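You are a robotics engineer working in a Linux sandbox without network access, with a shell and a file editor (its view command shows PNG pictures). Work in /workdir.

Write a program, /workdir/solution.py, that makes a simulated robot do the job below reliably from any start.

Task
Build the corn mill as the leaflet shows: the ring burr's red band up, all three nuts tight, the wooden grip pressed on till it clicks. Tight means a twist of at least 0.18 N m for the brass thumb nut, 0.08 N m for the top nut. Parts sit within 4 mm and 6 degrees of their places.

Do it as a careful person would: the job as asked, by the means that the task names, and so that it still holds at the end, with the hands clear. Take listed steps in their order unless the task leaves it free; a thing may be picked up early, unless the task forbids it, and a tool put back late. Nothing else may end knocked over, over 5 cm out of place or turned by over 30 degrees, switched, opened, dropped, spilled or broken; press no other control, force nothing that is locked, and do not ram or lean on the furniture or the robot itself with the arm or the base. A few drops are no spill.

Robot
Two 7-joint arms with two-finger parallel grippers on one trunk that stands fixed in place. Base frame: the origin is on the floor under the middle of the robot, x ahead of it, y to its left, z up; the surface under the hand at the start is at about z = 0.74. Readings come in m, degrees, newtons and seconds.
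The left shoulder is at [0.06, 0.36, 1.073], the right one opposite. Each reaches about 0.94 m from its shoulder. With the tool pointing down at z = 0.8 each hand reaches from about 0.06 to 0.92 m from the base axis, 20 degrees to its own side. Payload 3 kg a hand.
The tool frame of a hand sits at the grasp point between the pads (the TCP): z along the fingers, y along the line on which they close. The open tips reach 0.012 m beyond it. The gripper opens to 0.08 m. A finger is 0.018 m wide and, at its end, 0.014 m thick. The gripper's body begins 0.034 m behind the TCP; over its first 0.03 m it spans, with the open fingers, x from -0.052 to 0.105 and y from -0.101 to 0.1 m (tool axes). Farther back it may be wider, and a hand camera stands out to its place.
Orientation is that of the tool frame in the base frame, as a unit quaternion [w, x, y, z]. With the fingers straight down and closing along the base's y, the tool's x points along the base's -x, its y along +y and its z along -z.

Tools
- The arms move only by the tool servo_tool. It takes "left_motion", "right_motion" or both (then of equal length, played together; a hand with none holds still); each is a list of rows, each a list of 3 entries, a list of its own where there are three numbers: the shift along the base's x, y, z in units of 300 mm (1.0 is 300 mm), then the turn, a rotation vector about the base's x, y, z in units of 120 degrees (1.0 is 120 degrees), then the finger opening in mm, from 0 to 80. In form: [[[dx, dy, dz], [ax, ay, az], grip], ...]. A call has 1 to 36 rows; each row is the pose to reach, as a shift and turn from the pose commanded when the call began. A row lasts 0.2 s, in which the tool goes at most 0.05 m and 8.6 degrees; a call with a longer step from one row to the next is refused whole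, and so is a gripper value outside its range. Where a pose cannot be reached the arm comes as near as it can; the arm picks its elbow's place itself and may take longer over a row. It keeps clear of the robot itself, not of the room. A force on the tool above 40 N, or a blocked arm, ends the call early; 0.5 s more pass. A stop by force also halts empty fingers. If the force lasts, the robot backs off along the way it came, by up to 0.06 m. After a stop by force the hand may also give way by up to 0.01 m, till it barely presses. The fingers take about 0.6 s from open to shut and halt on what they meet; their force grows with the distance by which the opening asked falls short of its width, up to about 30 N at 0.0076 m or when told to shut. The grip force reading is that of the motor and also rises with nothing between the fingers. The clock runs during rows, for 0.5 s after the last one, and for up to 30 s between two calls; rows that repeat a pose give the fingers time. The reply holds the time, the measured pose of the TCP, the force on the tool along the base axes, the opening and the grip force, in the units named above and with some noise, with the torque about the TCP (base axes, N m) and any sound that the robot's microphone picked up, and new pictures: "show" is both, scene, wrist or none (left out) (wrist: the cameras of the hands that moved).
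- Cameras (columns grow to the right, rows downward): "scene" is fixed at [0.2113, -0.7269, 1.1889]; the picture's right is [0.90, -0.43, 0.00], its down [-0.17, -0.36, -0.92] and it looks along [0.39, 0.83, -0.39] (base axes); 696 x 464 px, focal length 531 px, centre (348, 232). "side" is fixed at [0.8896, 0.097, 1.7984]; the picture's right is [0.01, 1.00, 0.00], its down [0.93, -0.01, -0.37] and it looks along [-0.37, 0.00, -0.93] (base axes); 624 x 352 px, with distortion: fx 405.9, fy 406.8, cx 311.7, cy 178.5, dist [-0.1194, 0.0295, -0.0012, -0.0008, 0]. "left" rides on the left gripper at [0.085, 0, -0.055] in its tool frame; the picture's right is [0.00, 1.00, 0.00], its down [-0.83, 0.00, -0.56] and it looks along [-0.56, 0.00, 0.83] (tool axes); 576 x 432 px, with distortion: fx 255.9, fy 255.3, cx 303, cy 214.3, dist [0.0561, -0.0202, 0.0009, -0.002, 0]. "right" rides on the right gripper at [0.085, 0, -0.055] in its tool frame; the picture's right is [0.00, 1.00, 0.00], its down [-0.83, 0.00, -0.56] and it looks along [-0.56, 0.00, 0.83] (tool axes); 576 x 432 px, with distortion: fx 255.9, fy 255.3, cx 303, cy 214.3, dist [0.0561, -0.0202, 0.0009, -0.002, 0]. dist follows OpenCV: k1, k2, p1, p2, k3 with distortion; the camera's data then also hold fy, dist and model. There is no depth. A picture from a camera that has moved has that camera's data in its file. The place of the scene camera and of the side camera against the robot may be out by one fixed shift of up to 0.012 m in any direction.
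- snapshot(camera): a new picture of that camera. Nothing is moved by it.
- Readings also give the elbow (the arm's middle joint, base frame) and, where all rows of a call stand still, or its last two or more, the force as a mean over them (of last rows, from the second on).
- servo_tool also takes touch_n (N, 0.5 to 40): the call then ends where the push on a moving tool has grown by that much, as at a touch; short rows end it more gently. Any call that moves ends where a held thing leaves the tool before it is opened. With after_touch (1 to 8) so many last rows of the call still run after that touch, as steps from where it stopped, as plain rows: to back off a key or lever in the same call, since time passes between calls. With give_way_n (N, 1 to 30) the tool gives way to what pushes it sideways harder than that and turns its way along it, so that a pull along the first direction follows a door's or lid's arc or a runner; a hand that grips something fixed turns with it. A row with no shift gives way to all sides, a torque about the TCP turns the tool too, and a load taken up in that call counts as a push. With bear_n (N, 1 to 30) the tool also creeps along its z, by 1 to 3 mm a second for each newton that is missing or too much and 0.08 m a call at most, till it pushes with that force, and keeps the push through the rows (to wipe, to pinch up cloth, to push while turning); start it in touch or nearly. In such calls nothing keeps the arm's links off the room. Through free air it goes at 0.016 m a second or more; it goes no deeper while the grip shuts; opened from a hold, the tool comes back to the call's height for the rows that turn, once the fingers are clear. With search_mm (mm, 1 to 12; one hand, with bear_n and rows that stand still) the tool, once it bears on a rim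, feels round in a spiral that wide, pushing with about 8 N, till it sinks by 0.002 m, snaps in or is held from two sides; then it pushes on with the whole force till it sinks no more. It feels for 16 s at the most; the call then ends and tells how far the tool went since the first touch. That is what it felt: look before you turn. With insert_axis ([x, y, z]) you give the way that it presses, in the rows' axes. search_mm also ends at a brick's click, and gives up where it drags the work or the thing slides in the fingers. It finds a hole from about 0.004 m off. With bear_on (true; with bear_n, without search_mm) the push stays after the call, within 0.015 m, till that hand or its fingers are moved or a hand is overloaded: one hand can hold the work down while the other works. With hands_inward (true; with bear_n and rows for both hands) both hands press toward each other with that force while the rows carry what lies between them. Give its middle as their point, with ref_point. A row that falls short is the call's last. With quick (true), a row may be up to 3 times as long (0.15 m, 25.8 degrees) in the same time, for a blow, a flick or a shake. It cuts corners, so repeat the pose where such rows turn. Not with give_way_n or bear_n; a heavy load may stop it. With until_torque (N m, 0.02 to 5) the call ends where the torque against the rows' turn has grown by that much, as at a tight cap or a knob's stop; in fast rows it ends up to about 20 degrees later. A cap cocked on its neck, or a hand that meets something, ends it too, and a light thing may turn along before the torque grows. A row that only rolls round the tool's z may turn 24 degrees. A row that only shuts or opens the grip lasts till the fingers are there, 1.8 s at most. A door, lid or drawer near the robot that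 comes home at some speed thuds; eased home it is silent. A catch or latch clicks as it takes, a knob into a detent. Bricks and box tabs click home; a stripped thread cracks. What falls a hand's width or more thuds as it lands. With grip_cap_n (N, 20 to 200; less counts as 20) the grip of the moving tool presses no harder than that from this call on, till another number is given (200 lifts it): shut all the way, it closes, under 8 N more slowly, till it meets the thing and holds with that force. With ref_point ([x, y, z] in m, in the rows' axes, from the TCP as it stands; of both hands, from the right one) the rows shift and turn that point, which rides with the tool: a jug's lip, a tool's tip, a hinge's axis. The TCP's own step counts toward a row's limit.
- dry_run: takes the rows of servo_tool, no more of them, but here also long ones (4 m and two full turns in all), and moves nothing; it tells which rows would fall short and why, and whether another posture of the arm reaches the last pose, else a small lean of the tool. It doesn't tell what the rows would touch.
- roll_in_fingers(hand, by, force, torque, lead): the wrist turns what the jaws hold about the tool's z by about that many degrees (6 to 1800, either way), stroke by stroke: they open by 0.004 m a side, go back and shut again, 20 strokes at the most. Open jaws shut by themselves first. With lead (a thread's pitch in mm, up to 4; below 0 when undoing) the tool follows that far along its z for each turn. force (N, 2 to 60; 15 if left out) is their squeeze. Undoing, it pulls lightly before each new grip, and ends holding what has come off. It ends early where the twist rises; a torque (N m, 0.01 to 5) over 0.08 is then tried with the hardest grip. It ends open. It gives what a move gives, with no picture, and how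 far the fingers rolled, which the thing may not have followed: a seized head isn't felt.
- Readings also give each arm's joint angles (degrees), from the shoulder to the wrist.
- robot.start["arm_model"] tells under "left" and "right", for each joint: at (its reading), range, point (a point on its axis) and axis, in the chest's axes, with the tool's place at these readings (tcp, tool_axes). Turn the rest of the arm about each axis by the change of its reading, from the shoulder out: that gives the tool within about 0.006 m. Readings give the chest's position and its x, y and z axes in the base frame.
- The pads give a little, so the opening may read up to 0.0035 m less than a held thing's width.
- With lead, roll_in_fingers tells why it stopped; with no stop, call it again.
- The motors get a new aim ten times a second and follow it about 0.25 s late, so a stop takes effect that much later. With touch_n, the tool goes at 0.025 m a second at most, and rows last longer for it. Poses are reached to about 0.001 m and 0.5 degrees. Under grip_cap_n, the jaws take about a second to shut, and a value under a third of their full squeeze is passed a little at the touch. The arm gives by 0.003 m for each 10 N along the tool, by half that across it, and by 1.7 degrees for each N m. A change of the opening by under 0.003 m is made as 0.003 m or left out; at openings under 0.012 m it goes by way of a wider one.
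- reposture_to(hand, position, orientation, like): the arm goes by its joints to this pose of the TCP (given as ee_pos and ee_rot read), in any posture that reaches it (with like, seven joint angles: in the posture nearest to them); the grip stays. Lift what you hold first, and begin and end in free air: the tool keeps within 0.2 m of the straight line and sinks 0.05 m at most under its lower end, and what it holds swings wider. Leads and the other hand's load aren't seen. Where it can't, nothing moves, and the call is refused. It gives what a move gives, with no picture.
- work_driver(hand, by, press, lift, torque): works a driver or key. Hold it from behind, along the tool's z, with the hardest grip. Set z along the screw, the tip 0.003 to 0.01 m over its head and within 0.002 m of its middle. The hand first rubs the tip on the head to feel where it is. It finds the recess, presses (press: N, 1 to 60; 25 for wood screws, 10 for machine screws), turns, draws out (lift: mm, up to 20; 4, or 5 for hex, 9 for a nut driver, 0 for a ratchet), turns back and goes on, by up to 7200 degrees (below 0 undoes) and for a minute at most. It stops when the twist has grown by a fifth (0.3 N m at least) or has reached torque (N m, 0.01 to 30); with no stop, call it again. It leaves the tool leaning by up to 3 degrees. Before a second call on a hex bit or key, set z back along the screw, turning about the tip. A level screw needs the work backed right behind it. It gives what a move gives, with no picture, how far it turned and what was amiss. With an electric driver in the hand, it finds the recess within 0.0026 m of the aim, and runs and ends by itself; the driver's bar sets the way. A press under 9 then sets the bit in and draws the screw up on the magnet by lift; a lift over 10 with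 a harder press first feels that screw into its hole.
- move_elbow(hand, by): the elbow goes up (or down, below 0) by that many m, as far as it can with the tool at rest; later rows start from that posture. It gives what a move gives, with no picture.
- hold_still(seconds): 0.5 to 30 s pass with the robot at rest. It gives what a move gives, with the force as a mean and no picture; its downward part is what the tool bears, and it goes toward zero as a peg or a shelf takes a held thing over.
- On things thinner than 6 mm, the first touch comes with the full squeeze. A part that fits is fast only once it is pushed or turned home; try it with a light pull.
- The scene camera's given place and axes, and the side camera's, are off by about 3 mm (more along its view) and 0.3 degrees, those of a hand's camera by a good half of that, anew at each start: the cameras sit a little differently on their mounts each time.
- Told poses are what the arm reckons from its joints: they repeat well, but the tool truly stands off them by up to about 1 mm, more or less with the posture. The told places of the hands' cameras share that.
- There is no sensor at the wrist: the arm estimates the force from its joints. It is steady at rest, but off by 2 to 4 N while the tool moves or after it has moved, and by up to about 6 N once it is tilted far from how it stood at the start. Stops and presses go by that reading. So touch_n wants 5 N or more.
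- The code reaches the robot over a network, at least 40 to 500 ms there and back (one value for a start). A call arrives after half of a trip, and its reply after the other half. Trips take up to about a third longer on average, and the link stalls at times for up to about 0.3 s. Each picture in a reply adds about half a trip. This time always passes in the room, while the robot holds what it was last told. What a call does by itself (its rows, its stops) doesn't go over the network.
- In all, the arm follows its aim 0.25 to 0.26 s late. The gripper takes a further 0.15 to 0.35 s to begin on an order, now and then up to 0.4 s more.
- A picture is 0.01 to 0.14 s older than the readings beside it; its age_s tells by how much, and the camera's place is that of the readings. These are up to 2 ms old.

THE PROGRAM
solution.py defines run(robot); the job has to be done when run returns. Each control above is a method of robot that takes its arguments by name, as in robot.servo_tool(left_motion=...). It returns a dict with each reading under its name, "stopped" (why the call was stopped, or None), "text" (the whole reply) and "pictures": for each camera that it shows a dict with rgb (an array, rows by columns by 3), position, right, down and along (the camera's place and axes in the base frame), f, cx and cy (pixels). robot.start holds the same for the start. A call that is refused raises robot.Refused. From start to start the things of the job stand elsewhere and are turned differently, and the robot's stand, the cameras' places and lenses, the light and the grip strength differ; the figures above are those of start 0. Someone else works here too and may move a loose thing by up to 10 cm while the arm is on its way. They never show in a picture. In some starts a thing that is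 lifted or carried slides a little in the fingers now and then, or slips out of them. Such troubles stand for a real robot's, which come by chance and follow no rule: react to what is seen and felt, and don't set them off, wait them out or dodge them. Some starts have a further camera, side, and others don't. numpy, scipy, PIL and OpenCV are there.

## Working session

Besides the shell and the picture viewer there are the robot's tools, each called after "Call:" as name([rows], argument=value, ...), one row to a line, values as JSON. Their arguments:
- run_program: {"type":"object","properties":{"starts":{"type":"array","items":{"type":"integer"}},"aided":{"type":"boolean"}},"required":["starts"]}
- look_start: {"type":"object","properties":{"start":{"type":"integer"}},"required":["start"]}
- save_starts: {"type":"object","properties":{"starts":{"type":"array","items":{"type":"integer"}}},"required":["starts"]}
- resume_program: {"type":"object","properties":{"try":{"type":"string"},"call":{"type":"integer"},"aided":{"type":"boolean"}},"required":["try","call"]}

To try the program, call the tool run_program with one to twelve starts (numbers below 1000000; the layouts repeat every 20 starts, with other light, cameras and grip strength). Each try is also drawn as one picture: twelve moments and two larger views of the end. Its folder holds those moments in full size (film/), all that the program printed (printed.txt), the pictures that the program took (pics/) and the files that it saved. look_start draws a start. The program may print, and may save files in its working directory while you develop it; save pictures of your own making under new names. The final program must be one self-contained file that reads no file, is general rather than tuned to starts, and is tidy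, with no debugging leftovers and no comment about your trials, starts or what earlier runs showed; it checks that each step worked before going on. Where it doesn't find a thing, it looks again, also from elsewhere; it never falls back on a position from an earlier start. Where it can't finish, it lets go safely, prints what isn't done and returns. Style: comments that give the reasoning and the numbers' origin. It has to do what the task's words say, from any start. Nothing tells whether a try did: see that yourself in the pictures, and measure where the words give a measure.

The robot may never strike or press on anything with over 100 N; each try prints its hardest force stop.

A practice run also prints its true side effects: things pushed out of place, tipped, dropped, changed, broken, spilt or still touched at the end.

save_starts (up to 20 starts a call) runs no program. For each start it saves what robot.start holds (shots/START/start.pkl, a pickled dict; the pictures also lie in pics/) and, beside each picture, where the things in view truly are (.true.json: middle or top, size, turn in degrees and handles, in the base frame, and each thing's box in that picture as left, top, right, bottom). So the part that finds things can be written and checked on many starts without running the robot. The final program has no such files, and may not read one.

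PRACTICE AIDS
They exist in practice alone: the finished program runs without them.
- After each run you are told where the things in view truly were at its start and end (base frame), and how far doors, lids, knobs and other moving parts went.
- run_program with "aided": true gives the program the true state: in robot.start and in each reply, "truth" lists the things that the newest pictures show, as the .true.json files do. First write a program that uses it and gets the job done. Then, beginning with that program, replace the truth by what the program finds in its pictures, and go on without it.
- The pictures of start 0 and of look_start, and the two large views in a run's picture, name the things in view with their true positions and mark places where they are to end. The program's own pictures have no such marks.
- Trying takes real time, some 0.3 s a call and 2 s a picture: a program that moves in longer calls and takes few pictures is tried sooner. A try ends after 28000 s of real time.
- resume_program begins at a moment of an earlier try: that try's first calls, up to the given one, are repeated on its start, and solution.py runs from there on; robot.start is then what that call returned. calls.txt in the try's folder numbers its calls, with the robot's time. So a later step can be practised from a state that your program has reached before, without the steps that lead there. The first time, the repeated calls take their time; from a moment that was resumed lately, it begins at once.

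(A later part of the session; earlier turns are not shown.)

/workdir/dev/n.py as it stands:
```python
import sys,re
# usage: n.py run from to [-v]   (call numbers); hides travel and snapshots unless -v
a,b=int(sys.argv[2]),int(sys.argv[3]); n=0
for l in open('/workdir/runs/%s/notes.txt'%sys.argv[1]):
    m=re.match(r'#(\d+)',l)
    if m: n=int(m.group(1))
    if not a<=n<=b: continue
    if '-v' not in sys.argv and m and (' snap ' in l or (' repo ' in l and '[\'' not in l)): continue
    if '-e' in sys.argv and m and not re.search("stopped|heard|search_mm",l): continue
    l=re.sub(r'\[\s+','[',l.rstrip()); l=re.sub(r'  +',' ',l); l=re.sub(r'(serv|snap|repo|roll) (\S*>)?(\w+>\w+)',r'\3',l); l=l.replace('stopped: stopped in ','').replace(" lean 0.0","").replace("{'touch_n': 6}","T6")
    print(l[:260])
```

```bash
cd /workdir; cat src/e_fit.py; cat dev/t27.py; cat dev/re2.py; cat dev/exp_slip.py
```

```text
# ---------------------------------------------------------------- pictures, and shapes fitted to their edges

class Picture:
    """A camera's picture. `covers` lists (shape, pose) of what may stand between the camera and a thing."""

    def __init__(self, shot, pose, covers=()):
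        self.rgb = shot["rgb"].astype(np.float32)
        self.pose, self.eye, self.covers = pose, pose[:3, 3], list(covers)
        # The told centre counts from the frame's corner, the arrays from the middle of the first pixel.
        self.lens = np.array([[shot["f"], 0, shot["cx"] - 0.5], [0, shot.get("fy", shot["f"]), shot["cy"] - 0.5],
                              [0, 0, 1]])
        self.distortion = np.array(shot.get("dist", np.zeros(5)), float)
        self.size = np.array(self.rgb.shape[1::-1])
        self.spread = {}

    def project(self, points):
        local = (points - self.eye) @ self.pose[:3, :3]
        depth = np.maximum(local[..., 2], 1e-3)
        x, y = local[..., 0] / depth, local[..., 1] / depth
        k1, k2, p1, p2, k3 = self.distortion
        r2 = np.minimum(x * x + y * y, 3)  # far outside the picture the lens model would fold back
        scale = 1 + r2 * (k1 + r2 * (k2 + r2 * k3))
        bent = np.stack([x * scale + 2 * p1 * x * y + p2 * (r2 + 2 * x * x),
                         y * scale + 2 * p2 * x * y + p1 * (r2 + 2 * y * y)], -1)
        return bent * np.diag(self.lens)[:2] + self.lens[:2, 2]

    def on_plane(self, pixels, height):
        """Where the pixels' rays meet a level plane."""
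        flat = cv2.undistortPoints(np.array(pixels, float).reshape(-1, 1, 2), self.lens, self.distortion)[:, 0]
        rays = np.c_[flat, np.ones(len(flat))] @ self.pose[:3, :3].T
        return self.eye + rays * (height - self.eye[2]) / np.minimum(rays[:, 2:], -1e-3)

    def pixel_size(self, point):
        return np.linalg.norm(point - self.eye) / self.lens[0, 0]

    def shows(self, points, covers=()):
        """Which points lie in the frame with nothing in front of them."""
        pixels = self.project(points)
        seen = ((pixels > 4) & (pixels < self.size - 5)).all(1) & ((points - self.eye) @ self.pose[:3, 2] > 0.02)
        for shape, pose in [*self.covers, *covers]:
            back = inverse(pose)
            seen[seen] = ~shape.hides(apply(back, points[seen]), apply(back, self.eye), 1 * MM)
        return seen

    @staticmethod
    def sample(image, pixels):
        flat = pixels.reshape(-1, pixels.shape[-2], 2).astype(np.float32)
        found = cv2.remap(image, flat, None, cv2.INTER_LINEAR, borderMode=cv2.BORDER_REPLICATE)
        return found.reshape(pixels.shape[:-1] + image.shape[2:])

    def painted(self, placed):
        """The pixels that some (shape, pose) cover, each of their solids taken as convex."""
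        mask = np.zeros(self.rgb.shape[:2], np.uint8)
        for shape, pose in placed:
            for points in shape.hulls:
                points = apply(pose, points)
                points = points[(points - self.eye) @ self.pose[:3, 2] > 0.01]
                if len(points):
                    cv2.fillConvexPoly(mask, cv2.convexHull(np.rint(self.project(points)).astype(np.int32)), 1)
        return cv2.dilate(mask, np.ones((5, 5), np.uint8)) > 0

    @cached_property
    def ground(self):
        """For each pixel the point of the table's plane behind it."""
        pixels = np.indices(self.size).T
        return self.on_plane(pixels, TABLE).reshape(self.rgb.shape)

    @cached_property
    def tints(self):
        """log(red / green) and log(blue / green) of each pixel: its colour without its brightness."""
        logs = np.log(cv2.GaussianBlur(self.rgb, (0, 0), 1) + 8)
        return logs[..., ::2] - logs[..., 1:2]

    @cached_property
    def slopes(self):
        """The change of colour per pixel, to the right and downward, as a share of the brightness thereabouts."""
        smooth = cv2.GaussianBlur(self.rgb, (0, 0), 0.6)
        level = cv2.GaussianBlur(self.rgb.mean(2), (0, 0), 5)[..., None] + 40
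        return [cv2.Scharr(smooth, -1, *way, scale=1 / 32) / level for way in ((1, 0), (0, 1))]

    def contrast(self, pixels, normals):
        """How strongly an edge with that normal shows at the pixels; an edge that runs otherwise counts for nothing."""
        right, down = (self.sample(slope, pixels) for slope in self.slopes)
        across = np.linalg.norm(right * normals[..., :1] + down * normals[..., 1:], axis=-1)
        along = np.linalg.norm(right * normals[..., 1:] - down * normals[..., :1], axis=-1)
        return across, across > 2 * along

    @cached_property
    def ridges(self):
        """The sharp edges, thinned to lines, with strengths up to 255, sorted into eight maps by their direction."""
        right, down = self.slopes
        angle = 0.5 * np.arctan2(2 * (right * down).sum(2), (right * right - down * down).sum(2))
        size = np.sqrt((right * right + down * down).sum(2))
        grid, normal = np.indices(size.shape)[::-1].transpose(1, 2, 0), np.stack([np.cos(angle), np.sin(angle)], -1)
        crest = size >= np.maximum(self.sample(size, grid + normal), self.sample(size, grid - normal))
        strength = np.where(crest, clarity(size), 0)
        off = np.abs(wrap(np.degrees(angle) - 22.5 * np.arange(8)[:, None, None], 180))
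        return (255 * strength * np.clip((33 - off) / 15, 0, 1)).astype(np.uint8)

    def nearness(self, radius):
        """`ridges`, spread so that an edge still counts half at `radius` pixels from it."""
        if radius not in self.spread:
            kernel = cv2.getStructuringElement(cv2.MORPH_ELLIPSE, (2 * radius + 1,) * 2)
            maps = [cv2.GaussianBlur(cv2.dilate(ridge, kernel), (0, 0), 0.6 * radius) for ridge in self.ridges]
            self.spread[radius] = np.array(maps)
        return self.spread[radius]


def clarity(contrast):
    """0 for the slopes of grain and soft shadows, toward 1 for the edges of things."""
    return contrast ** 2 / (contrast ** 2 + 0.04 ** 2)


class Outline:
    """The edges of a shape that a picture should show while the shape is near the given pose."""

    def __init__(self, picture, shape, pose, covers=(), spacing=3.0):
        self.picture = picture
        step = 0.7 * spacing * picture.pixel_size(apply(pose, shape.middle))
        eye = apply(inverse(pose), picture.eye)
        edges = shape.edges(eye, step)
        # Edges that point away from the camera are thinned out, so that each pixel of an edge counts alike.
        ends = picture.project(apply(pose, np.stack([edges[:, :3], edges[:, :3] + step * edges[:, 3:]])))
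        lengths = np.minimum(np.linalg.norm(ends[1] - ends[0], axis=1) / spacing, 1)
        edges = edges[np.diff(np.floor(np.cumsum(lengths)), prepend=0) > 0]
        edges = edges[picture.shows(apply(pose, edges[:, :3]), covers)]
        self.edges = edges[~shape.hides(edges[:, :3], eye, -0.1 * MM)]

    def __len__(self):
        return len(self.edges)

    def draw(self, pose):
        """The edges' pixels and normals in the picture."""
        pixels = self.picture.project(apply(pose, self.edges[:, :3]))
        ahead = self.picture.project(apply(pose, self.edges[:, :3] + 0.1 * MM * self.edges[:, 3:]))
        return pixels, unit(ahead - pixels)[:, ::-1] * [1, -1]

    def find(self, pose, reach):
        """For each point the offset (pixels) along its normal to the likeliest edge, and how clear that edge is."""
        pixels, normals = self.draw(pose)
        steps = np.arange(-reach - 0.5, reach + 0.6, 0.5)
        across, straight = self.picture.contrast(pixels[:, None] + steps[:, None] * normals[:, None], normals[:, None])
        before, here, after = across[:, :-2], across[:, 1:-1], across[:, 2:]
        clear = clarity(here) * ((here >= before) & (here > after) & straight[:, 1:-1])
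        best = np.arange(len(pixels)), (clear * np.exp(-(steps[1:-1] / reach) ** 2)).argmax(1)
        bend = np.minimum(before[best] - 2 * here[best] + after[best], -1e-9)
        return steps[1:-1][best[1]] + np.clip(0.25 * (before[best] - after[best]) / bend, -0.25, 0.25), clear[best]


def outlines_of(shape, pose, pictures, covers, spacing=3.0):
    return [outline for outline in (Outline(picture, shape, pose, covers, spacing) for picture in pictures) if outline]


def nudged(pose, change, frame):
    """The pose, shifted (mm) and turned (degrees) by six numbers along and about the axes of a frame."""
    step = shift(*change[:3])
    step[:3, :3] = Rotation.from_rotvec(change[3:], degrees=True).as_matrix()
    return frame @ step @ inverse(frame) @ pose


@dataclass
class Fit:
    pose: np.ndarray
    support: float  # the share of the expected edges that the pictures do show
    points: int  # how many edge points were expected


def support_of(found):
    return found.support


def evidence_of(found):
    """For fits that expect unlike numbers of edges. A quarter of the edges are met by chance."""
    return (found.support - 0.25) * found.points


def fit(shape, pose, pictures, spread, covers=(), frame=None, prior=None, reaches=(4, 3, 2, 1.5, 1.5)):
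    """Moves a shape till its edges lie on those in the pictures.

    `spread` tells how far (mm, degrees) it may well be from `prior` along and about each axis of `frame`, 0 for not
    at all. Both are the first pose unless they are given.
    """
    prior = pose if prior is None else prior
    frame = prior if frame is None else frame
    spread = np.array(spread, float)
    free = np.flatnonzero(spread)
    offset = inverse(frame) @ pose @ inverse(prior) @ frame
    change = np.r_[offset[:3, 3] / MM, Rotation.from_matrix(offset[:3, :3]).as_rotvec(degrees=True)]
    for count, reach in enumerate(reaches):
        if count % 3 == 0:
            outlines = outlines_of(shape, pose, pictures, covers)
            if not outlines:
                return Fit(pose, 0.0, 0)
        slopes = []
        for outline in outlines:
            pixels, normals = outline.draw(pose)
            tried = [outline.draw(nudged(prior, change + 0.05 * np.eye(6)[axis], frame))[0] for axis in free]
            slopes.append((((np.array(tried) - pixels) / 0.05) * normals).sum(2).T)
        slopes = np.vstack(slopes)
        offsets, clear = np.hstack([outline.find(pose, reach) for outline in outlines])
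        step = np.zeros(len(free))
        for width in (reach, reach / 2, reach / 3):
            # Neighbouring points err alike, so each weighs as if it were good to 2 pixels only.
            weights = clear / (1 + ((offsets - slopes @ step) / width) ** 2) ** 2 / 2 ** 2
            step = np.linalg.solve((slopes.T * weights) @ slopes + np.diag(spread[free] ** -2),
                                   (slopes.T * weights) @ offsets - change[free] / spread[free] ** 2)
        change[free] += step
        pose = nudged(prior, change, frame)
    return Fit(pose, float(np.mean(clear * np.exp(-((offsets - slopes @ step) / 1.2) ** 2))), len(clear))


def meets(outlines, pose, middle, changes, blur):
    """Rates many small shifts (mm) and turns (degrees) of a pose by the share of edges that come within `blur` mm
    of an edge in the pictures."""
    total = np.zeros(len(changes))
    for outline in outlines:
        picture, points = outline.picture, apply(pose, outline.edges[:, :3])
        maps = picture.nearness(max(1, round(blur * MM / picture.pixel_size(middle))))
        pixels, normals = outline.draw(pose)
        way = np.rint(np.arctan2(normals[:, 1], normals[:, 0]) / (np.pi / 8)).astype(int) % 8
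        steps = [MM * axis for axis in np.eye(3)] + [np.radians(np.cross(axis, points - middle)) for axis in np.eye(3)]
        slopes = np.stack([picture.project(points + step) - pixels for step in steps[:changes.shape[1]]])
        places = pixels + (changes @ slopes.reshape(len(slopes), -1)).reshape(len(changes), -1, 2)
        places = np.clip(places + 0.5, 0, picture.size - 1).astype(int)
        total += maps[way, places[..., 1], places[..., 0]].sum(1)
    return total / (10 + sum(map(len, outlines)))


def scan(shape, pose, pictures, reach, step, yaws=(0,), covers=(), axes=np.eye(3)[:2], pivot=None):
    """Tries a shape all over a grid (mm, along two axes) and at several yaws. Gives the pose that meets most edges."""
    pivot = apply(pose, shape.middle) if pivot is None else pivot
    steps = np.arange(-round(reach / step), round(reach / step) + 1) * step
    offsets = np.stack(np.meshgrid(steps, steps), -1).reshape(-1, 2) @ axes
    offsets = offsets[np.linalg.norm(offsets, axis=1) < reach + step / 2]
    scores, drawn_at = [], None
    for yaw in yaws:
        turned = spun(pose, yaw, pivot)
        if drawn_at is None or abs(yaw - drawn_at) > 20:
            outlines, drawn_at = outlines_of(shape, turned, pictures, covers, 5), yaw
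        scores.append(meets(outlines, turned, apply(turned, shape.middle), offsets, 0.6 * step))
    yaw, offset = np.unravel_index(np.argmax(scores), np.shape(scores))
    return moved(spun(pose, yaws[yaw], pivot), offsets[offset] * MM)


def shake(shape, pose, pictures, step, covers=()):
    """Tries a shape in a shrinking cloud of poses, shifted and turned every way, then fits the best one."""
    cloud = np.random.default_rng(0).normal(size=(2500, 6)) * np.repeat([1, np.degrees(1.5 * MM / shape.radius)], 3)
    for size in (2 * step, step, step / 2):
        frame = moved(np.eye(4), apply(pose, shape.middle))
        scores = meets(outlines_of(shape, pose, pictures, covers, 5), pose, frame[:3, 3], size * cloud, size / 3)
        pose = nudged(pose, size * cloud[scores.argmax()], frame)
    return fit(shape, pose, pictures, (4, 4, 4, 8, 8, 8), covers, moved(np.eye(4), apply(pose, shape.middle)))
from re2 import *
def fallen(run,n,name):
    """the job as it was after the examination that ended with call n"""
    L=log(run); ns=[k for k in sorted(L) if k<=n]; close=ns[-3:]; J,arm,P0,e=at(run,ns[-4]); pics=[at(run,k)[2] for k in close]
    part=next(t for t in J.things if t.name==name and t.lost); cen=np.array(truth(e,part)['centre'])
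    sp=J.eyes.spots(part,[P0]); J.eyes.examine(part,min(sp[:4],key=lambda s:np.linalg.norm(s-cen)),pics+[P0]); return J,part
def plan_view(J,part,extra=(),r=0.25):
    c=apply(part.pose,part.shape.middle); im=np.full((600,600,3),255,np.uint8)
    px=lambda p:np.rint(np.c_[-(p[:,1]-c[1]),-(p[:,0]-c[0])]/r*300+300).astype(np.int32)
    for shape,pose,col in [(t.shape,t.pose,(255,0,0) if t is part else (0,0,0)) for t in J.things if t.pose is not None]+[(s,p,(0,0,255)) for s,p in extra]:
        for h in shape.hulls: cv2.polylines(im,[cv2.convexHull(px(apply(pose,h)))],True,col,1)
    return im
if __name__=='__main__':
    ims=[]; out=[]
    for run,n,name in (('034_start360',130,'spindle'),('034_start368',231,'spindle'),('034_start361',521,'top nut')):
        J,part=fallen(run,n,name); print(run,part.lost,lean_of(part.pose))
        ignore=[part,*J.movable()]; print(' room',J.planner.room(part.shape,part.pose,ignore)/MM)
        enough=min(3*MM,J.planner.room(part.shape,part.pose,ignore)-2*MM)
        for b in range(0,360,30):
            a=turn('z',b)[:3,0]; free=next((d for d in range(5,200,5) if J.planner.room(part.shape,moved(part.pose,d*MM*a),ignore)<enough),200)
            H=list(rakes(part,a)) if free>25 else []
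            ok=[J.planner.rate([raised(part.pose@h.tool,60),part.pose@h.tool,moved(part.pose@h.tool,a*min(free,50)*MM)],0,None,[part],J.movable(part))[0]<np.inf for h in H]
            print('  ',b,'free',free,'rakes',len(H),'clear',sum(ok))
        ims.append(plan_view(J,part))
    mont(ims,3,'/workdir/v/a.png')
import os
os.environ['OMP_NUM_THREADS']=os.environ['OPENBLAS_NUM_THREADS']='1'
from lib import *
import io,time
TRUE_NAME = {'drawer': 'meal drawer', 'hopper': 'copper hopper', 'thumb nut': 'brass thumb nut', 'grip': 'wooden grip', 'leaflet': 'mill leaflet'}
def thaw(data):
    class Loader(pickle.Unpickler):
        def persistent_load(self,key): return None if key in('robot','none') else SOL.__dict__[key[6:]]
    return Loader(io.BytesIO(data)).load()
_L={}
def log(run):
    if run not in _L: _L[run]={e['n']:e for e in load('/workdir/runs/%s/log.pkl'%run) if e['n']}
    return _L[run]
def at(run,n):
    L=log(run); e=L[max(k for k in L if k<=n)]; J=thaw(e['job']); arm=next(a for a in J.arms if a.side==e['hand']); rgb(e)
    return J,arm,J.eyes.develop(arm,e['pic'],arm.pose),e
def truth(e,thing,pose=None):
    pose=thing.pose if pose is None else pose
    ts=[t for t in e['truth'] or [] if t['name']==TRUE_NAME.get(thing.name,thing.name)]
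    return min(ts,key=lambda t:np.linalg.norm(np.array(t['centre'])-pose[:3,3])) if ts else None
def err(e,thing,pose=None):
    pose=thing.pose if pose is None else pose; t=truth(e,thing,pose)
    if t is None: return np.full(3,np.nan)
    mid=np.array([0,0,thing.shape.middle[2]]); return (apply(pose,mid)-apply(true_pose(t),mid))/MM
def show(J,P,things,full=True,z=1):
    return overlay(P,[(t.shape,t.pose,J.eyes.covers(t,t.pose)) for t in things],z=z if full else 430,box=(288,216,288) if full else None)[72*z:-72*z] if full else overlay(P,[(t.shape,t.pose,J.eyes.covers(t,t.pose)) for t in things],z=430)

# forced slips, to practise the recovery
_spec = open('/workdir/dev/slips.txt').read().strip().split(';')
_travel = Planner.travel
def travel(self, arm, goal):
    job = DEV['job']
    if 'slips' not in DEV:
        DEV['rng'] = rng = np.random.default_rng(int(arm.robot.start['left_ee_pos'][0] * 1e4))
        names = _spec[0].split(','); DEV['slips'] = list(rng.choice(names, int(_spec[1]), replace=False)) if arm.robot.start['t'] < 1 else []
    if arm.held and stack_names().endswith('fetch>travel') and arm.held.name in DEV['slips']:
        part, rng = arm.held, DEV['rng']; DEV['slips'].remove(part.name)
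        route = self.route(arm, goal)
        if route:
            path = np.vstack([np.linspace(a, b, 40) for a, b in pairwise([arm.joints, *route])])
            places = arm.kinematics.chain(path)[0][:, :3, 3]
            way = np.r_[0, np.cumsum(np.linalg.norm(np.diff(places, axis=0), axis=1))]
            off = np.linalg.norm((places - job.mill.pose[:3, 3])[:, :2], axis=1) > 0.16
            limit = min(0.35, way[off].max() if off.any() else 0)
            k = int(np.searchsorted(way, max(0, rng.uniform(-0.3, 1) * limit)))
            for hop in route[:k // 40]: self.hop(arm, hop)
            if k > 1: self.hop(arm, path[k])
            ahead = unit(places[min(k + 4, len(path) - 1)] - places[k]) if k > 1 else UP
            speed = rng.uniform(0.015, 0.03); wide = arm.opening + (6 if part is not job.spindle else 12)
            arm.held = None
            arm.call('servo_tool', **{arm.side + '_motion': [[list(ahead * speed * (i + 1) / 0.3), [0, 0, 0], wide] for i in range(3)]})
            arm.held = part
            arm.robot.robot.hold_still(seconds=2); DEV['n'] += 1
            ts = []
            for cam in ('scene', arm.side):
                ts += [t for t in arm.robot.robot.snapshot(camera=cam).get('truth', []) if t['name'] == TRUE_NAME.get(part.name, part.name)]; DEV['n'] += 1
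            print('FORCED %s from %.0f mm, now %s' % (part.name, part.shape.height(part.pose) / MM, sorted({(t['tilt'], round(t['centre'][2] * 1000 - 740)) for t in ts})))
            arm.set_grip(0)
    _travel(self, arm, goal)
Planner.travel = travel

_recover = Porter.recover
def recover(self):
    # a state to resume from
    if any(t.lost for t in self.things): pickle.dump(dict(job=freeze(self), step=DEV['step']), open('state_%d.pkl' % DEV['n'], 'wb')); note('STATE', DEV['n'])
    _recover(self)
Porter.recover = recover
```

```bash
cd /workdir; sed -n 1,140p src/b_shapes.py; cat dev/hooks.py
```

```text
# ---------------------------------------------------------------- solids
# Each solid gives its signed distance (for clearances and for what hides what) and its edges as seen from an eye.

def line(start, end, step):
    """Points along a straight edge, with their tangents."""
    start, end = np.asarray(start, float), np.asarray(end, float)
    count = max(1, round(np.linalg.norm(end - start) / step))
    share = (np.arange(count)[:, None] + 0.5) / count
    return np.c_[start + share * (end - start), np.tile(unit(end - start), (count, 1))]


class Box:
    def __init__(self, x, y, z):
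        self.low, self.high = np.array([x, y, z], float).T * MM
        self.centre, self.half = (self.low + self.high) / 2, (self.high - self.low) / 2

    def distance(self, points):
        over = np.abs(points - self.centre) - self.half
        return np.linalg.norm(np.maximum(over, 0), axis=-1) + np.minimum(over.max(-1), 0)

    def edges(self, eye, step):
        return np.vstack([line(*(self.centre + self.half * np.roll([end, a, b], axis) for end in (-1, 1)), step)
                          for axis, a, b in product(range(3), (-1, 1), (-1, 1))])


class Lathe:
    """A turned solid. Its closed profile of (radius, height) points runs up the outside and down the inside."""

    def __init__(self, profile):
        self.profile = np.array(profile, float) * MM
        reach, heights = self.profile[:, 0].max(), self.profile[:, 1]
        self.low, self.high = np.array([[-reach, -reach, heights.min()], [reach, reach, heights.max()]])
        sides = np.stack([self.profile, np.roll(self.profile, -1, 0)], 1)
        self.sides = sides[sides[:, :, 0].max(1) > 0]

    def distance(self, points):
        r, z = np.hypot(points[..., 0], points[..., 1])[..., None], points[..., 2:]
        (r0, z0), (dr, dz) = self.sides[:, 0].T, (self.sides[:, 1] - self.sides[:, 0]).T
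        share = np.clip(((r - r0) * dr + (z - z0) * dz) / (dr * dr + dz * dz), 0, 1)
        nearest = np.sqrt(((r - r0 - share * dr) ** 2 + (z - z0 - share * dz) ** 2).min(-1))
        crossed = ((z0 > z) != (z0 + dz > z)) & (r < r0 + (z - z0) * dr / np.where(dz == 0, 1, dz))
        return np.where(crossed.sum(-1) % 2, -nearest, nearest)

    def edges(self, eye, step):
        found = []
        for r, z in self.profile[self.profile[:, 0] > 0]:
            a = np.linspace(0, 2 * np.pi, max(8, round(2 * np.pi * r / step)), endpoint=False)
            found.append(np.c_[r * np.cos(a), r * np.sin(a), z + 0 * a, -np.sin(a), np.cos(a), 0 * a])
        for (r0, z0), (r1, z1) in self.sides[self.sides[:, 1, 1] - self.sides[:, 0, 1] > 1.5 * MM]:
            # The two lines along which the line of sight grazes this band of the outside.
            cosine = (r0 + (r1 - r0) / (z1 - z0) * (eye[2] - z0)) / max(np.hypot(eye[0], eye[1]), 1e-6)
            for sign in (-1, 1) if abs(cosine) < 1 else ():
                a = math.atan2(eye[1], eye[0]) + sign * math.acos(cosine)
                c, s = math.cos(a), math.sin(a)
                found.append(line([r0 * c, r0 * s, z0], [r1 * c, r1 * s, z1], step))
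        return np.vstack(found)


class Hexagon:
    """An upright six-sided prism with two flats across x."""

    def __init__(self, across_flats, bottom, top):
        self.half, self.bottom, self.top = across_flats / 2 * MM, bottom * MM, top * MM
        angles = np.radians([0, 60, 120])
        self.normals = np.array([np.cos(angles), np.sin(angles)])
        reach = self.half / math.cos(math.pi / 6)
        self.low, self.high = np.array([[-self.half, -reach, self.bottom], [self.half, reach, self.top]])

    def distance(self, points):
        sideways = np.abs(points[..., :2] @ self.normals).max(-1) - self.half
        return np.maximum(sideways, np.maximum(self.bottom - points[..., 2], points[..., 2] - self.top))

    def edges(self, eye, step):
        angles = np.radians(np.arange(30, 391, 60))
        corners = np.c_[np.cos(angles), np.sin(angles)] * self.high[1]
        return np.vstack([line([*a, z], [*b, z], step) for a, b in pairwise(corners) for z in (self.bottom, self.top)]
                         + [line([*a, self.bottom], [*a, self.top], step) for a in corners[1:]])


class Placed:
    """A solid, put at a pose."""

    def __init__(self, solid, pose):
        self.solid, self.pose, self.back = solid, pose, inverse(pose)
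        corners = apply(pose, corners_of(solid))
        self.low, self.high = corners.min(0), corners.max(0)

    def distance(self, points):
        return self.solid.distance(apply(self.back, points))

    def edges(self, eye, step):
        found = self.solid.edges(apply(self.back, eye), step)
        return np.c_[apply(self.pose, found[:, :3]), found[:, 3:] @ self.pose[:3, :3].T]


class Lines:
    """Bare straight edges, which hide nothing."""

    def __init__(self, ends):
        self.ends = np.array(ends, float) * MM
        self.middle = self.ends.mean((0, 1))

    def edges(self, eye, step):
        return np.vstack([line(start, end, step) for start, end in self.ends])

    @staticmethod
    def hides(points, eye, margin):
        return np.zeros(len(points), bool)


def corners_of(solid):
    return np.array(list(product(*zip(solid.low, solid.high))))


def rod(radius, bottom, top, x=0):
    solid = Lathe([(0, bottom), (radius, bottom), (radius, top), (0, top)])
    return Placed(solid, shift(x)) if x else solid


class Shape:
    """Solids, less holes, plus solids that stand in the holes."""

    def __init__(self, solids, holes=(), inserts=()):
        self.solids, self.holes, self.inserts = list(solids), list(holes), list(inserts)
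        self.low = np.min([s.low for s in self.solids], 0)
        self.high = np.max([s.high for s in self.solids], 0)
        self.middle = (self.low + self.high) / 2
        self.radius = float(np.linalg.norm(self.high - self.low) / 2)

    def distance(self, points):
        result = np.min([s.distance(points) for s in self.solids], 0)
        for hole in self.holes:
            # The 0.3 mm keep a hole that ends flush with a face from leaving a skin there.
            result = np.maximum(result, 0.3 * MM - hole.distance(points))
        for insert in self.inserts:
            result = np.minimum(result, insert.distance(points))
        return result

    def seams(self, eye, step):
        found = np.vstack([s.edges(eye, step) for s in self.solids + self.holes + self.inserts])


# ---------------------------------------------------------------- development hooks (not in the final program)
import io, os, pickle, sys, time, traceback
np.set_printoptions(suppress=True, precision=1, linewidth=220, floatmode='fixed')
NOTE = open('notes.txt', 'w')
_print = print
def note(*a): _print(*a, file=NOTE, flush=True)
def print(*a): _print('#%d' % DEV['n'], *a); note('PRINT', *a)
DEV = dict(n=0, job=None, truth=[], step=0, picture=None)
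SHAPE_NAMES = {id(v): k for k, v in list(globals().items()) if isinstance(v, Shape)}
TRUE_NAME = {'drawer': 'meal drawer', 'hopper': 'copper hopper', 'thumb nut': 'brass thumb nut', 'grip': 'wooden grip', 'leaflet': 'mill leaflet'}
TRUE_OFFSET = {'mill body': shift(0, 22.5), 'meal drawer': shift(0, -33), 'crank': shift(-38), 'mill leaflet': shift(0, -96.5)}

class Saver(pickle.Pickler):
    def persistent_id(self, o):
        if isinstance(o, Shape): return 'shape:' + SHAPE_NAMES[id(o)]
        if isinstance(o, Spy): return 'robot'
        if isinstance(o, type) and o.__name__ in ('Job', 'Arm', 'Thing', 'Hold', 'Eyes', 'Planner', 'Kinematics', 'Seat'): return 'shape:' + o.__name__
        if isinstance(o, dict) and o is DEV['job'].arms[0].readings.get('pictures'): return 'none'
def freeze(job):
    b = io.BytesIO(); Saver(b).dump(job); return b.getvalue()
def thaw(data, robot):
    class Loader(pickle.Unpickler):
        def persistent_load(self, key): return robot if key == 'robot' else None if key == 'none' else globals()[key[6:]]
    return Loader(io.BytesIO(data)).load()
def stack_names():
    return '>'.join(f.name for f in traceback.extract_stack() if f.filename == traceback.extract_stack()[-1].filename and f.name not in (
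        'call', 'servo', 'attempt', 'move', 'put', 'run', 'spied', 'record', 'stack_names', 'wrapped', 'logged', 'stay', 'shoot', '<genexpr>', 'step_logged', 'hop'))
def body_frame():
    mill = DEV['job'].mill
    return np.eye(4) if mill.pose is None else inverse(mill.pose)

class Spy:
    def __init__(self, robot): self.robot, self.start, self.Refused = robot, robot.start, robot.Refused
    def __getattr__(self, control):
        def spied(**a):
            side = a.get('hand') or a.get('camera') or ('left' if 'left_motion' in a else 'right' if 'right_motion' in a else None)
            try: r = getattr(self.robot, control)(**a)
            except self.Refused as e:
                note('REFUSED', control, side, stack_names(), e); raise
            DEV['n'] += 1
            try: record(side, a, {**DEV['job'].arms[0].readings, 'truth': None, 'pictures': None, **r})
            except Exception: note('HOOK', traceback.format_exc())
            return r
        def record(side, a, r):
            if r.get('truth') and r['pictures']: DEV['truth'] = r['truth']
            if control == 'hold_still' and a['seconds'] == 0.5: return r
            B = body_frame(); line = '#%d t%.0f %s %s' % (DEV['n'], r['t'], control[:4], stack_names())
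            if side in ('left', 'right'):
                R = Rotation.from_quat(np.roll(r[side + '_ee_rot'], -1)).as_matrix(); Rb = B[:3, :3] @ R
                line += ' %s p%s yaw %.0f lean %.0f F%s w%.1f' % (side[0], apply(B, np.array(r[side + '_ee_pos'])) / MM, math.degrees(math.atan2(-Rb[0, 1], Rb[1, 1])), math.degrees(math.acos(min(1, -R[2, 2]))),
                        B[:3, :3] @ r[side + '_contact_force'], r[side + '_gripper_width'] / MM)
                if control[:4] in ('repo', 'roll'): line += ' q%s' % np.round(r[side + '_joint angles']).astype(int)
            opts = {k: v for k, v in a.items() if 'motion' not in k and k not in ('hand', 'position', 'orientation', 'like', 'camera', 'insert_axis')}
            extra = [l.replace("the force on the tool changed by as much as was asked; the commanded pose now lies on the row's line, as far along as the tool got", 'TOUCH')
                     for l in r['text'].split('\n') if l and not l.startswith(('t:', 'chest', 'left_', 'right_', 'left joints', 'right joints', 'truth'))]
            note(line, opts or '', extra or '')
            if control == 'snapshot':
                pic = dict(r['pictures'][side]); pic['png'] = cv2.imencode('.png', pic.pop('rgb'))[1]
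                with open('log.pkl', 'ab') as f:
                    pickle.dump(dict(n=DEV['n'], where=stack_names(), hand=side, pic=pic, truth=r.get('truth'), job=freeze(DEV['job'])), f)
            return r
        return spied

def versus(thing, pose=None):
    """belief in the body's frame, and its error against the truth"""
    pose = thing.pose if pose is None else pose
    if pose is None: return '%s ?' % thing.name
    P = body_frame() @ pose if thing is not DEV['job'].mill else pose
    text = '%s%s %s yaw %.1f lean %.1f' % (thing.name, ' LOST' if thing.lost else '', P[:3, 3] / MM, yaw_of(P), lean_of(P))
    ts = [t for t in DEV['truth'] if t['name'] == TRUE_NAME.get(thing.name, thing.name)]
    if ts:
        t = min(ts, key=lambda t: np.linalg.norm(np.array(t['centre']) - pose[:3, 3]))
        T = moved(turn('z', t['yaw']), [*t['centre'][:2], t['foot_top_z'][0]]) @ TRUE_OFFSET.get(t['name'], np.eye(4))
        mid = np.array([0, 0, thing.shape.middle[2]])
        e = body_frame()[:3, :3] @ (apply(pose, mid) - apply(T, mid)) / MM
        text += ' ERR%s%s' % (e, '!!' if np.linalg.norm(e) > 3 else '')
        if thing.symmetry: text += ' dyaw %.1f' % wrap(yaw_of(pose) - t['yaw'], thing.symmetry)
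        if t.get('tilt', 0) > 1.5: text += ' truetilt %.0f' % t['tilt']
        if 'nut' in thing.name or thing.name in ('spindle', 'crank'): text += ' trueyaw %.1f' % t['yaw']
    return text
def watch(name):
    inner = getattr(Eyes, name)
    def wrapped(self, thing, *a, **k):
        t0 = time.process_time(); DEV['supports'] = outer = DEV.get('supports', []); DEV['supports'] = mine = []
        try:
            r = inner(self, thing, *a, **k); return r
        finally:
            DEV['supports'] = outer + mine if len(traceback.extract_stack()) and stack_names().endswith(('measure_mill', 'review')) else []
            if not stack_names().endswith('measure_mill'):
                r = locals().get('r')
                note('     ', name, versus(thing, r.pose if isinstance(r, Fit) else None), 'sup', ' '.join(mine[-4:]), '(%.1fs)' % (time.process_time() - t0))
    setattr(Eyes, name, wrapped)
for _n in ('confirm', 'measure_mill', 'measure_pin', 'measure_load', 'measure_rise', 'measure_crank'): watch(_n)
_fit = fit
def fit(*a, **k):
    r = _fit(*a, **k); DEV.setdefault('supports', []).append('%.2f/%d' % (r.support, r.points)); return r
_search = Eyes.search
def search(self, wanted, pictures):
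    t0 = time.process_time(); _search(self, wanted, pictures)
    for t in wanted: note('      search', versus(t))
    note('      search took %.0fs' % (time.process_time() - t0))
Eyes.search = search
_surround = Porter.surround
def logged(self, part, plan):
    note('  PLAN', part.name, plan.pick.arm.side, 'hold', ([*part.holds, *part.slides, plan.hold]).index(plan.hold), 'cost %.1f' % plan.cost)
    _surround(self, part, plan)
Porter.surround = logged

_examine = Eyes.examine
def examine(self, thing, place, pictures):
    t0 = time.process_time(); DEV['supports'] = []; _examine(self, thing, place, pictures)
    note('      examine', place / MM, versus(thing), 'fell', thing.fell, DEV['supports'], '(%.0fs)' % (time.process_time() - t0))
Eyes.examine = examine

def run(robot):
    robot = Spy(robot); first = 0
    if robot.start['t'] > 1:
        spec = open('/workdir/dev/resume.txt').read().split()
        state = pickle.load(open('/workdir/runs/%s/state_%s.pkl' % tuple(spec[:2]), 'rb'))
        job = thaw(state['job'], robot); first = state['step']; DEV['n'] = int(spec[1]); last = int(spec[2]) if len(spec) > 2 else 99
        job.arms[0].readings.update(robot.start)
    else:
        job = Job(robot); last = int(open('/workdir/dev/last.txt').read()) if os.path.exists('/workdir/dev/last.txt') else 99
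        with open('log.pkl', 'ab') as f: pickle.dump(dict(n=0, where='start', start={k: v for k, v in robot.start.items()}), f)
    DEV['job'] = job; DEV['truth'] = robot.start.get('truth', [])
    steps = list(job.steps())
    for number, (name, step) in list(enumerate(steps))[first:last + 1]:
        note('==== STEP %d %s at call %d cpu %.0f' % (number, name, DEV['n'], time.process_time()))
        DEV['step'] = number
        pickle.dump(dict(job=freeze(job), step=number), open('state_%d.pkl' % DEV['n'], 'wb'))
        if trouble := job.attempt(step):
            print(f"Stopped, as {trouble}. Not done: {', '.join(name for name, _ in steps[number:])}.")
            break
    else:
        print("The mill is built.")
    job.clear_hands()
    note('==== END cpu %.0f' % time.process_time())
```

```bash
cd /workdir; sed -n 140,270p src/b_shapes.py; cd dev; python n.py 034_start362 40 130 | cut -c1-230 | head -70
```

```text
        found = np.vstack([s.edges(eye, step) for s in self.solids + self.holes + self.inserts])
        return found[np.abs(self.distance(found[:, :3])) < 0.4 * MM]

    def edges(self, eye, step):
        """The seams that show in a picture: where the surface bends by some 20 degrees, or the sight grazes it."""
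        found = self.seams(eye, step)
        points, tangents = found[:, :3], found[:, 3:]
        side = unit(np.cross(tangents, eye - points))
        depth = np.cross(side, tangents)
        here, *around = self.distance(points + 0.5 * MM * np.array([0 * side, side, -side, depth, -depth]))
        rises = (np.array(around) - here) / (0.5 * MM)
        return found[(np.abs(rises.sum(0)) > 0.4) | (rises[2:].min(0) > -0.1)]

    @cached_property
    def outline(self):
        """Points on the seams. Two shapes that collide have such points of one inside the other."""
        points = np.vstack([self.seams(eye, 6 * MM)[:, :3] for eye in np.eye(3)])
        return np.unique(points.round(4), axis=0)

    @cached_property
    def hulls(self):
        return [solid.edges(np.ones(3), 8 * MM)[:, :3] for solid in self.solids]

    @cached_property
    def inside(self):
        """Points within the shape: wherever they show in a picture, it has the shape's colour."""
        step = max(2.5 * MM, self.radius / 16)
        points = np.vstack([list(product(*map(np.arange, solid.low + 1.5 * MM, solid.high, [step] * 3)))
                            for solid in self.solids])
        return points[self.distance(points) < -1.2 * MM]

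    def height(self, pose):
        """How far its lowest point is over the table."""
        return (self.outline @ pose[2, :3]).min() + pose[2, 3] - TABLE

    def laid(self, attitude, place):
        """Its pose on the table, turned like `attitude` and with its middle over a place."""
        pose = moved(attitude, np.r_[place[:2], TABLE] - apply(attitude, self.middle))
        return moved(pose, -UP * self.height(pose))

    def nearest(self, points, far):
        """The least distance of a set of points (or of each of several sets) from the shape, up to `far`."""
        near = ((points > self.low - far) & (points < self.high + far)).all(-1)
        distances = np.full(near.shape, far)
        if near.any():
            distances[near] = np.minimum(far, self.distance(points[near]))
        return distances.min(-1)

    def hides(self, points, eye, margin):
        """Which rays to the eye come within `margin` of the shape. Each is walked in steps as long as it is free."""
        way = unit(eye - points)
        with np.errstate(divide="ignore", invalid="ignore"):
            a, b = (self.low - margin - points) / way, (self.high + margin - points) / way
        walked = np.maximum(np.nanmax(np.minimum(a, b), 1), 1.2 * MM)
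        leaves = np.minimum(np.nanmin(np.maximum(a, b), 1), np.linalg.norm(eye - points, axis=1))
        hidden = np.zeros(len(points), bool)
        for count in range(24):
            going = np.flatnonzero((walked < leaves) & ~hidden)
            if not len(going):
                break
            free = self.distance(points[going] + way[going] * walked[going, None])
            hidden[going] = free < margin
            walked[going] += np.maximum(free - margin, (1 + 0.25 * count) * MM)
        return hidden


# ---------------------------------------------------------------- the kit
# Sizes in mm, measured in close pictures. Each part's origin is at the bottom of its main axis. The body's x runs
# along its two posts and its drawer opening faces -y.

BODY = Shape(
    [Box((-88, 88), (-115, 70), (0, 12)), Box((-76, 76), (-58, 58), (14, 85))],
    [Lathe([(0, 47), (22.25, 47), (22.25, 67), (27.75, 67), (27.75, 85), (0, 85)]),
     Box((-31, 31), (-58, 45), (14, 47))],
    [Lathe([(5.25, 50), (9, 50), (9, 64), (5.25, 64)])])
POST = Shape([Lathe([(0, 0), (9, 0), (9, 3), (6, 3), (6, 53), (2.85, 53), (2.85, 76), (0, 76)])])
POST_X = 64  # the two posts stand on the body, this far from the spindle
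DRAWER = Shape(
    [Box((-27.6, 27.6), (0, 98), (0, 30.3)), Box((-35.6, 35.6), (-11.5, 0), (0, 36)),
     Placed(Lathe([(0, 11.5), (4, 11.5), (4, 22), (9.7, 22), (9.7, 31.5), (0, 31.5)]), shift(z=18.5) @ turn("x", 90))],
    [Box((-23.8, 23.8), (4, 94), (4, 30.3))])
PEG_BLOCK = Shape([Box((-30, 30), (-30, 30), (0, 20.7))])
SPINDLE = Shape([Lathe([(0, 0), (3.8, 0), (5, 2), (5, 15), (8, 15), (8, 17.5), (4.7, 17.5), (4.7, 41), (4, 41),
                        (4, 130), (2.85, 130), (2.85, 143), (0, 143)])])
COLLAR, SHAFT = Shape([rod(8, 15, 17.5)]), Shape([rod(4.5, 0, 14.5), rod(4.2, 18, 143)])  # of the spindle
CONE = Shape([Lathe([(0, 0), (17.6, 0), (17.6, 2), (11, 15), (11, 29), (0, 29)])], [Hexagon(10, 0, 29)])
RING = Shape([Lathe([(21, 0), (27.2, 0), (27.2, 26), (26, 28), (21, 28), (17, 11.5)])])
RED_BAND = np.array([turn("z", angle)[:3, :3] @ [27.2, 0, 21.5] for angle in range(0, 360, 10)]) * MM  # on the ring
HOPPER = Shape([Lathe([(28, 0), (31.7, 0), (31.7, 12), (26, 12), (49, 36), (49, 51), (45.8, 51), (45.8, 35.7),
                       (21.5, 9.5), (28, 9.5)])])
BRIDGE = Shape([Box((-78, 78), (-11, 11), (0, 12))],
               [rod(4.75, 0, 12), rod(3.9, 0, 12, -POST_X), rod(3.9, 0, 12, POST_X)])
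THUMB_NUT = Shape([Lathe([(3.4, 0), (8.3, 0), (8.3, 4.5), (12.6, 4.5), (12, 14.8), (3.4, 14.8)])])
SPACER = Shape([Lathe([(4.5, 0), (9.5, 0), (9.5, 20), (5.5, 20), (4.5, 19)])])
CRANK_ARM = 78  # from the crank's hexagon to its peg
PEG = Shape([rod(3, 10, 21.3)])
CRANK = Shape([rod(12, 0, 10), Box((0, CRANK_ARM), (-7.8, 7.8), (0, 10)), rod(11, 0, 10, CRANK_ARM),
               Placed(*PEG.solids, shift(CRANK_ARM))], [Hexagon(7.75, 0, 10)])
TOP_NUT = Shape([Lathe([(3, 0.8), (12.7, 0.8), (13, 13.5), (11, 17.7), (0, 20), (0, 14), (3, 14)])])
GRIP = Shape([Lathe([(3, 0), (10.5, 0), (12.2, 7), (13.7, 16), (14, 22), (13.1, 27.5), (11, 31), (0, 33), (0, 14),
                     (3, 14)])])
# The leaflet's board leans back by 25 degrees from its foot edge, on a stand.
LEAFLET = Shape([Placed(Box((-210, 210), (0, 3), (0, 293)), turn("x", -25)), Box((-195, 195), (100, 193), (0, 180))])
WALL = Shape([Box((0, 100), (-900, 900), (0, 900))])


@lru_cache(maxsize=None)
def finger_shape(opening):
    """Both fingers in the tool's axes, at an opening in whole mm. Behind its pad each finger slants outward."""
    return Shape(Box((-half, half), sorted([side * (opening / 2 + near), side * (opening / 2 + far)]), z)
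                 for side in (-1, 1)
                 for half, near, far, z in ((9, 0, 14.5, (-6.5, 12)), (9, 9, 19.5, (-12, -6.5)),
                                            (9.5, 12, 23, (-18, -12)), (10.5, 13, 27, (-34, -18))))


def pad_edges(opening):
    """The four edges of each black finger tip that the hand's own camera sees sharply."""
    edges = [((9.05, 2.5, 9.2), (9.05, 9, 9.2)), ((-8.25, 2.5, -5.9), (-8.25, 7.5, -5.9)),
             ((9.15, 9.35, 8), (9.15, 9.35, -4.5)), ((6.75, 7.95, -6.25), (-6.25, 7.95, -6.25))]
    return Lines([[(x, side * (opening / 2 + y), z) for x, y, z in edge] for edge in edges for side in (-1, 1)])


@lru_cache(maxsize=None)
def hand_shape(opening):
    return Shape([Box((-19.5, 19.5), (-103, 103), (-105, -34)), Box((-32, 32), (-45, 45), (-110, -66)),  # palm
                  Box((-52, -28), (-17, 17), (-80, -44)),  # the block on its back
                  Box((75, 110), (-13, 13), (-82, -48)),  # the camera and its stalk
                  Placed(rod(6, 0, 54), shift(30, 0, -95) @ turn("y", 68)),
                  Box((-30, 30), (-90, 90), (-150, -110)), rod(46, -290, -110),  # wrist
                  *finger_shape(opening).solids])
 confirm thumb nut [188.6 94.9 0.0] yaw 91.1 ERR[-1.2 2.1 0.0] trueyaw -8.0 sup 0.69/82 (0.4s)
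 PLAN drawer right hold 1 cost 1.6
#41 t76 surround>set_grip r p[693.5 -111.3 409.9] yaw 46 lean 0 F[1.5 -0.8 0.5] w68.9
 confirm drawer [-173.0 -124.7 0.0] yaw 20.7 ERR[1.2 0.7 0.0] dyaw 0.3 sup 0.62/535 (0.8s)
#50 t95 surround>advance r p[-182.3 -101.7 50.5] yaw -70 lean 15 F[0.8 0.0 0.8] w68.9 T6
 confirm drawer [-173.2 -125.3 0.0] yaw 20.8 ERR[1.0 0.1 0.0] dyaw 0.4 sup 0.63/666 (0.7s)
#53 t98 surround>advance r p[-181.9 -101.6 25.1] yaw -69 lean 15 F[0.1 -1.2 1.0] w68.9 T6
#54 t99 pinch>surround r p[-182.1 -101.4 22.6] yaw -69 lean 15 F[0.8 -0.7 0.4] w68.9
#55 t101 pinch>set_grip r p[-181.9 -101.3 22.5] yaw -69 lean 15 F[0.5 -0.8 0.5] w55.7
#58 t104 fetch>take r p[-182.6 -101.7 82.6] yaw -69 lean 15 F[0.2 -1.3 0.3] w55.7
 measure_mill mill body [428.3 -10.3 740.1] yaw -91.3 ERR[0.9 -0.1 0.1] dyaw -0.3 sup (1.0s)
 confirm spacer [151.2 -193.9 -0.1] yaw 91.3 ERR[2.0 -0.0 0.0] sup 0.67/86 (0.0s)
#63 t115 serv insert_drawer r p[-0.6 -139.1 54.0] yaw -90 lean 15 F[0.9 -0.2 1.2] w45.6 T6 ['stopped in row 9 (right hand): the held thing left the tool; the commanded pose is now the measured one']
PRINT Trouble: the drawer slipped out of the fingers.
STATE 63
#64 t117 recover>set_grip r p[-0.7 -139.1 53.9] yaw -90 lean 15 F[0.5 -0.3 0.9] w59.9
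#65 t124 recover>recover r p[-1.0 -139.4 230.3] yaw -90 lean 15 F[-0.7 -0.7 -1.0] w59.9 {'touch_n': 15}
#67 t129 view>set_grip r p[51.1 -111.1 320.8] yaw -134 lean 10 F[-0.1 -0.8 0.8] w79.8
#68 t132 view>advance r p[50.4 -111.1 261.6] yaw -134 lean 10 F[1.3 0.8 1.0] w79.8 T6
 search drawer LOST [-0.6 -165.4 -0.1] yaw 0.1 ERR[-7.4 11.6 4.0]!! dyaw 5.7 truetilt 12
 search took 3s
#75 t149 view>set_grip l p[-135.4 -37.5 330.7] yaw 91 lean 30 F[-0.1 -1.0 0.6] w80.1
#76 t152 view>advance l p[-136.2 -37.2 271.0] yaw 91 lean 30 F[-0.5 -0.5 0.5] w80.1 T6
 search drawer LOST [-0.6 -165.4 -0.1] yaw 0.1 ERR[-7.4 11.6 4.0]!! dyaw 5.7 truetilt 12
 search took 5s
#80 t162 view>set_grip l p[103.1 -51.4 320.8] yaw 1 lean 10 F[-0.6 -0.0 -0.2] w80.1
#81 t165 view>advance l p[102.6 -52.1 261.6] yaw 2 lean 10 F[0.2 -0.4 0.9] w80.1 T6
 search drawer LOST [-0.6 -165.4 -0.1] yaw 0.1 ERR[-7.4 11.6 4.0]!! dyaw 5.7 truetilt 12
 search took 2s
#85 t175 view>set_grip l p[-91.0 262.6 321.1] yaw -134 lean 10 F[1.2 -0.3 0.3] w80.1
#86 t178 view>advance l p[-90.4 263.6 260.7] yaw -134 lean 10 F[1.2 -0.5 1.9] w80.1 T6
 search drawer [40.2 -208.5 -0.1] yaw 87.2 ERR[33.5 -31.5 4.0]!! dyaw 92.8 truetilt 12
 search took 3s
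 PLAN drawer left hold 1 cost 2.6
#89 t186 surround>set_grip l p[-90.5 263.7 260.6] yaw -133 lean 10 F[0.9 -1.1 0.7] w68.9
 search drawer LOST [40.2 -208.5 -0.1] yaw 87.2 ERR[33.5 -31.5 4.0]!! dyaw 92.8 truetilt 12
 search took 2s
 confirm drawer LOST [40.2 -208.5 -0.1] yaw 87.2 ERR[33.5 -31.5 4.0]!! dyaw 92.8 truetilt 12 sup 0.35/525 0.18/603 0.31/228 0.10/373 (3.1s)
 confirm spacer [151.0 -192.1 -0.1] yaw 91.3 ERR[1.8 1.8 0.0] sup 0.71/75 (0.1s)
PRINT Trouble: the drawer isn't where it was.
STATE 93
#94 t202 recover>recover l p[15.4 -207.1 230.2] yaw -3 lean 15 F[0.6 1.2 -1.3] w68.9 {'touch_n': 15}
#96 t207 view>set_grip l p[40.7 -189.6 330.4] yaw 91 lean 30 F[1.3 -1.3 -0.6] w80.1
#97 t210 view>advance l p[40.8 -189.5 271.0] yaw 91 lean 30 F[-0.3 -1.6 -0.4] w80.1 T6
 search drawer LOST [40.2 -208.5 -0.1] yaw 87.2 ERR[33.5 -31.5 4.0]!! dyaw 92.8 truetilt 12
 search took 2s
#101 t219 view>set_grip l p[103.1 -51.9 321.0] yaw 1 lean 10 F[-0.5 -0.6 0.7] w80.1
#102 t222 view>advance l p[102.3 -50.8 261.5] yaw 1 lean 10 F[0.4 0.2 1.3] w80.1 T6
 search drawer LOST [40.2 -208.5 -0.1] yaw 87.2 ERR[33.5 -31.5 4.0]!! dyaw 92.8 truetilt 12
 search took 2s
#109 t239 view>set_grip r p[-85.5 -1.8 321.3] yaw -134 lean 10 F[1.2 0.1 0.2] w79.8
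#110 t242 view>advance r p[-83.9 -2.2 260.5] yaw -134 lean 10 F[1.8 -0.3 0.0] w79.8 T6
 search drawer LOST [40.2 -208.5 -0.1] yaw 87.2 ERR[33.5 -31.5 4.0]!! dyaw 92.8 truetilt 12
 search took 5s
#114 t252 view>set_grip r p[226.0 164.2 321.2] yaw 136 lean 10 F[-0.4 -2.1 -0.2] w79.8
#115 t255 view>advance r p[225.8 164.6 260.6] yaw 136 lean 10 F[1.1 -0.7 0.8] w79.8 T6
 search drawer LOST [40.2 -208.5 -0.1] yaw 87.2 ERR[33.5 -31.5 4.0]!! dyaw 92.8 truetilt 12
 search took 4s
#120 t268 view>set_grip l p[-215.7 206.5 321.1] yaw 2 lean 10 F[-0.5 -0.2 -0.1] w80.1
#121 t272 view>advance l p[-217.4 205.2 260.9] yaw 1 lean 10 F[-0.1 -0.1 0.8] w80.1 T6
 search drawer LOST [40.2 -208.5 -0.1] yaw 87.2 ERR[33.5 -31.5 4.0]!! dyaw 92.8 truetilt 12
 search took 4s
#126 t287 view>set_grip r p[541.3 12.4 321.1] yaw -134 lean 10 F[1.2 -0.2 -0.1] w79.8
#127 t290 view>advance r p[542.0 12.8 260.5] yaw -134 lean 10 F[0.6 -0.4 1.4] w79.8 T6
 search drawer LOST [40.2 -208.5 -0.1] yaw 87.2 ERR[33.5 -31.5 4.0]!! dyaw 92.8 truetilt 12
 search took 2s
```

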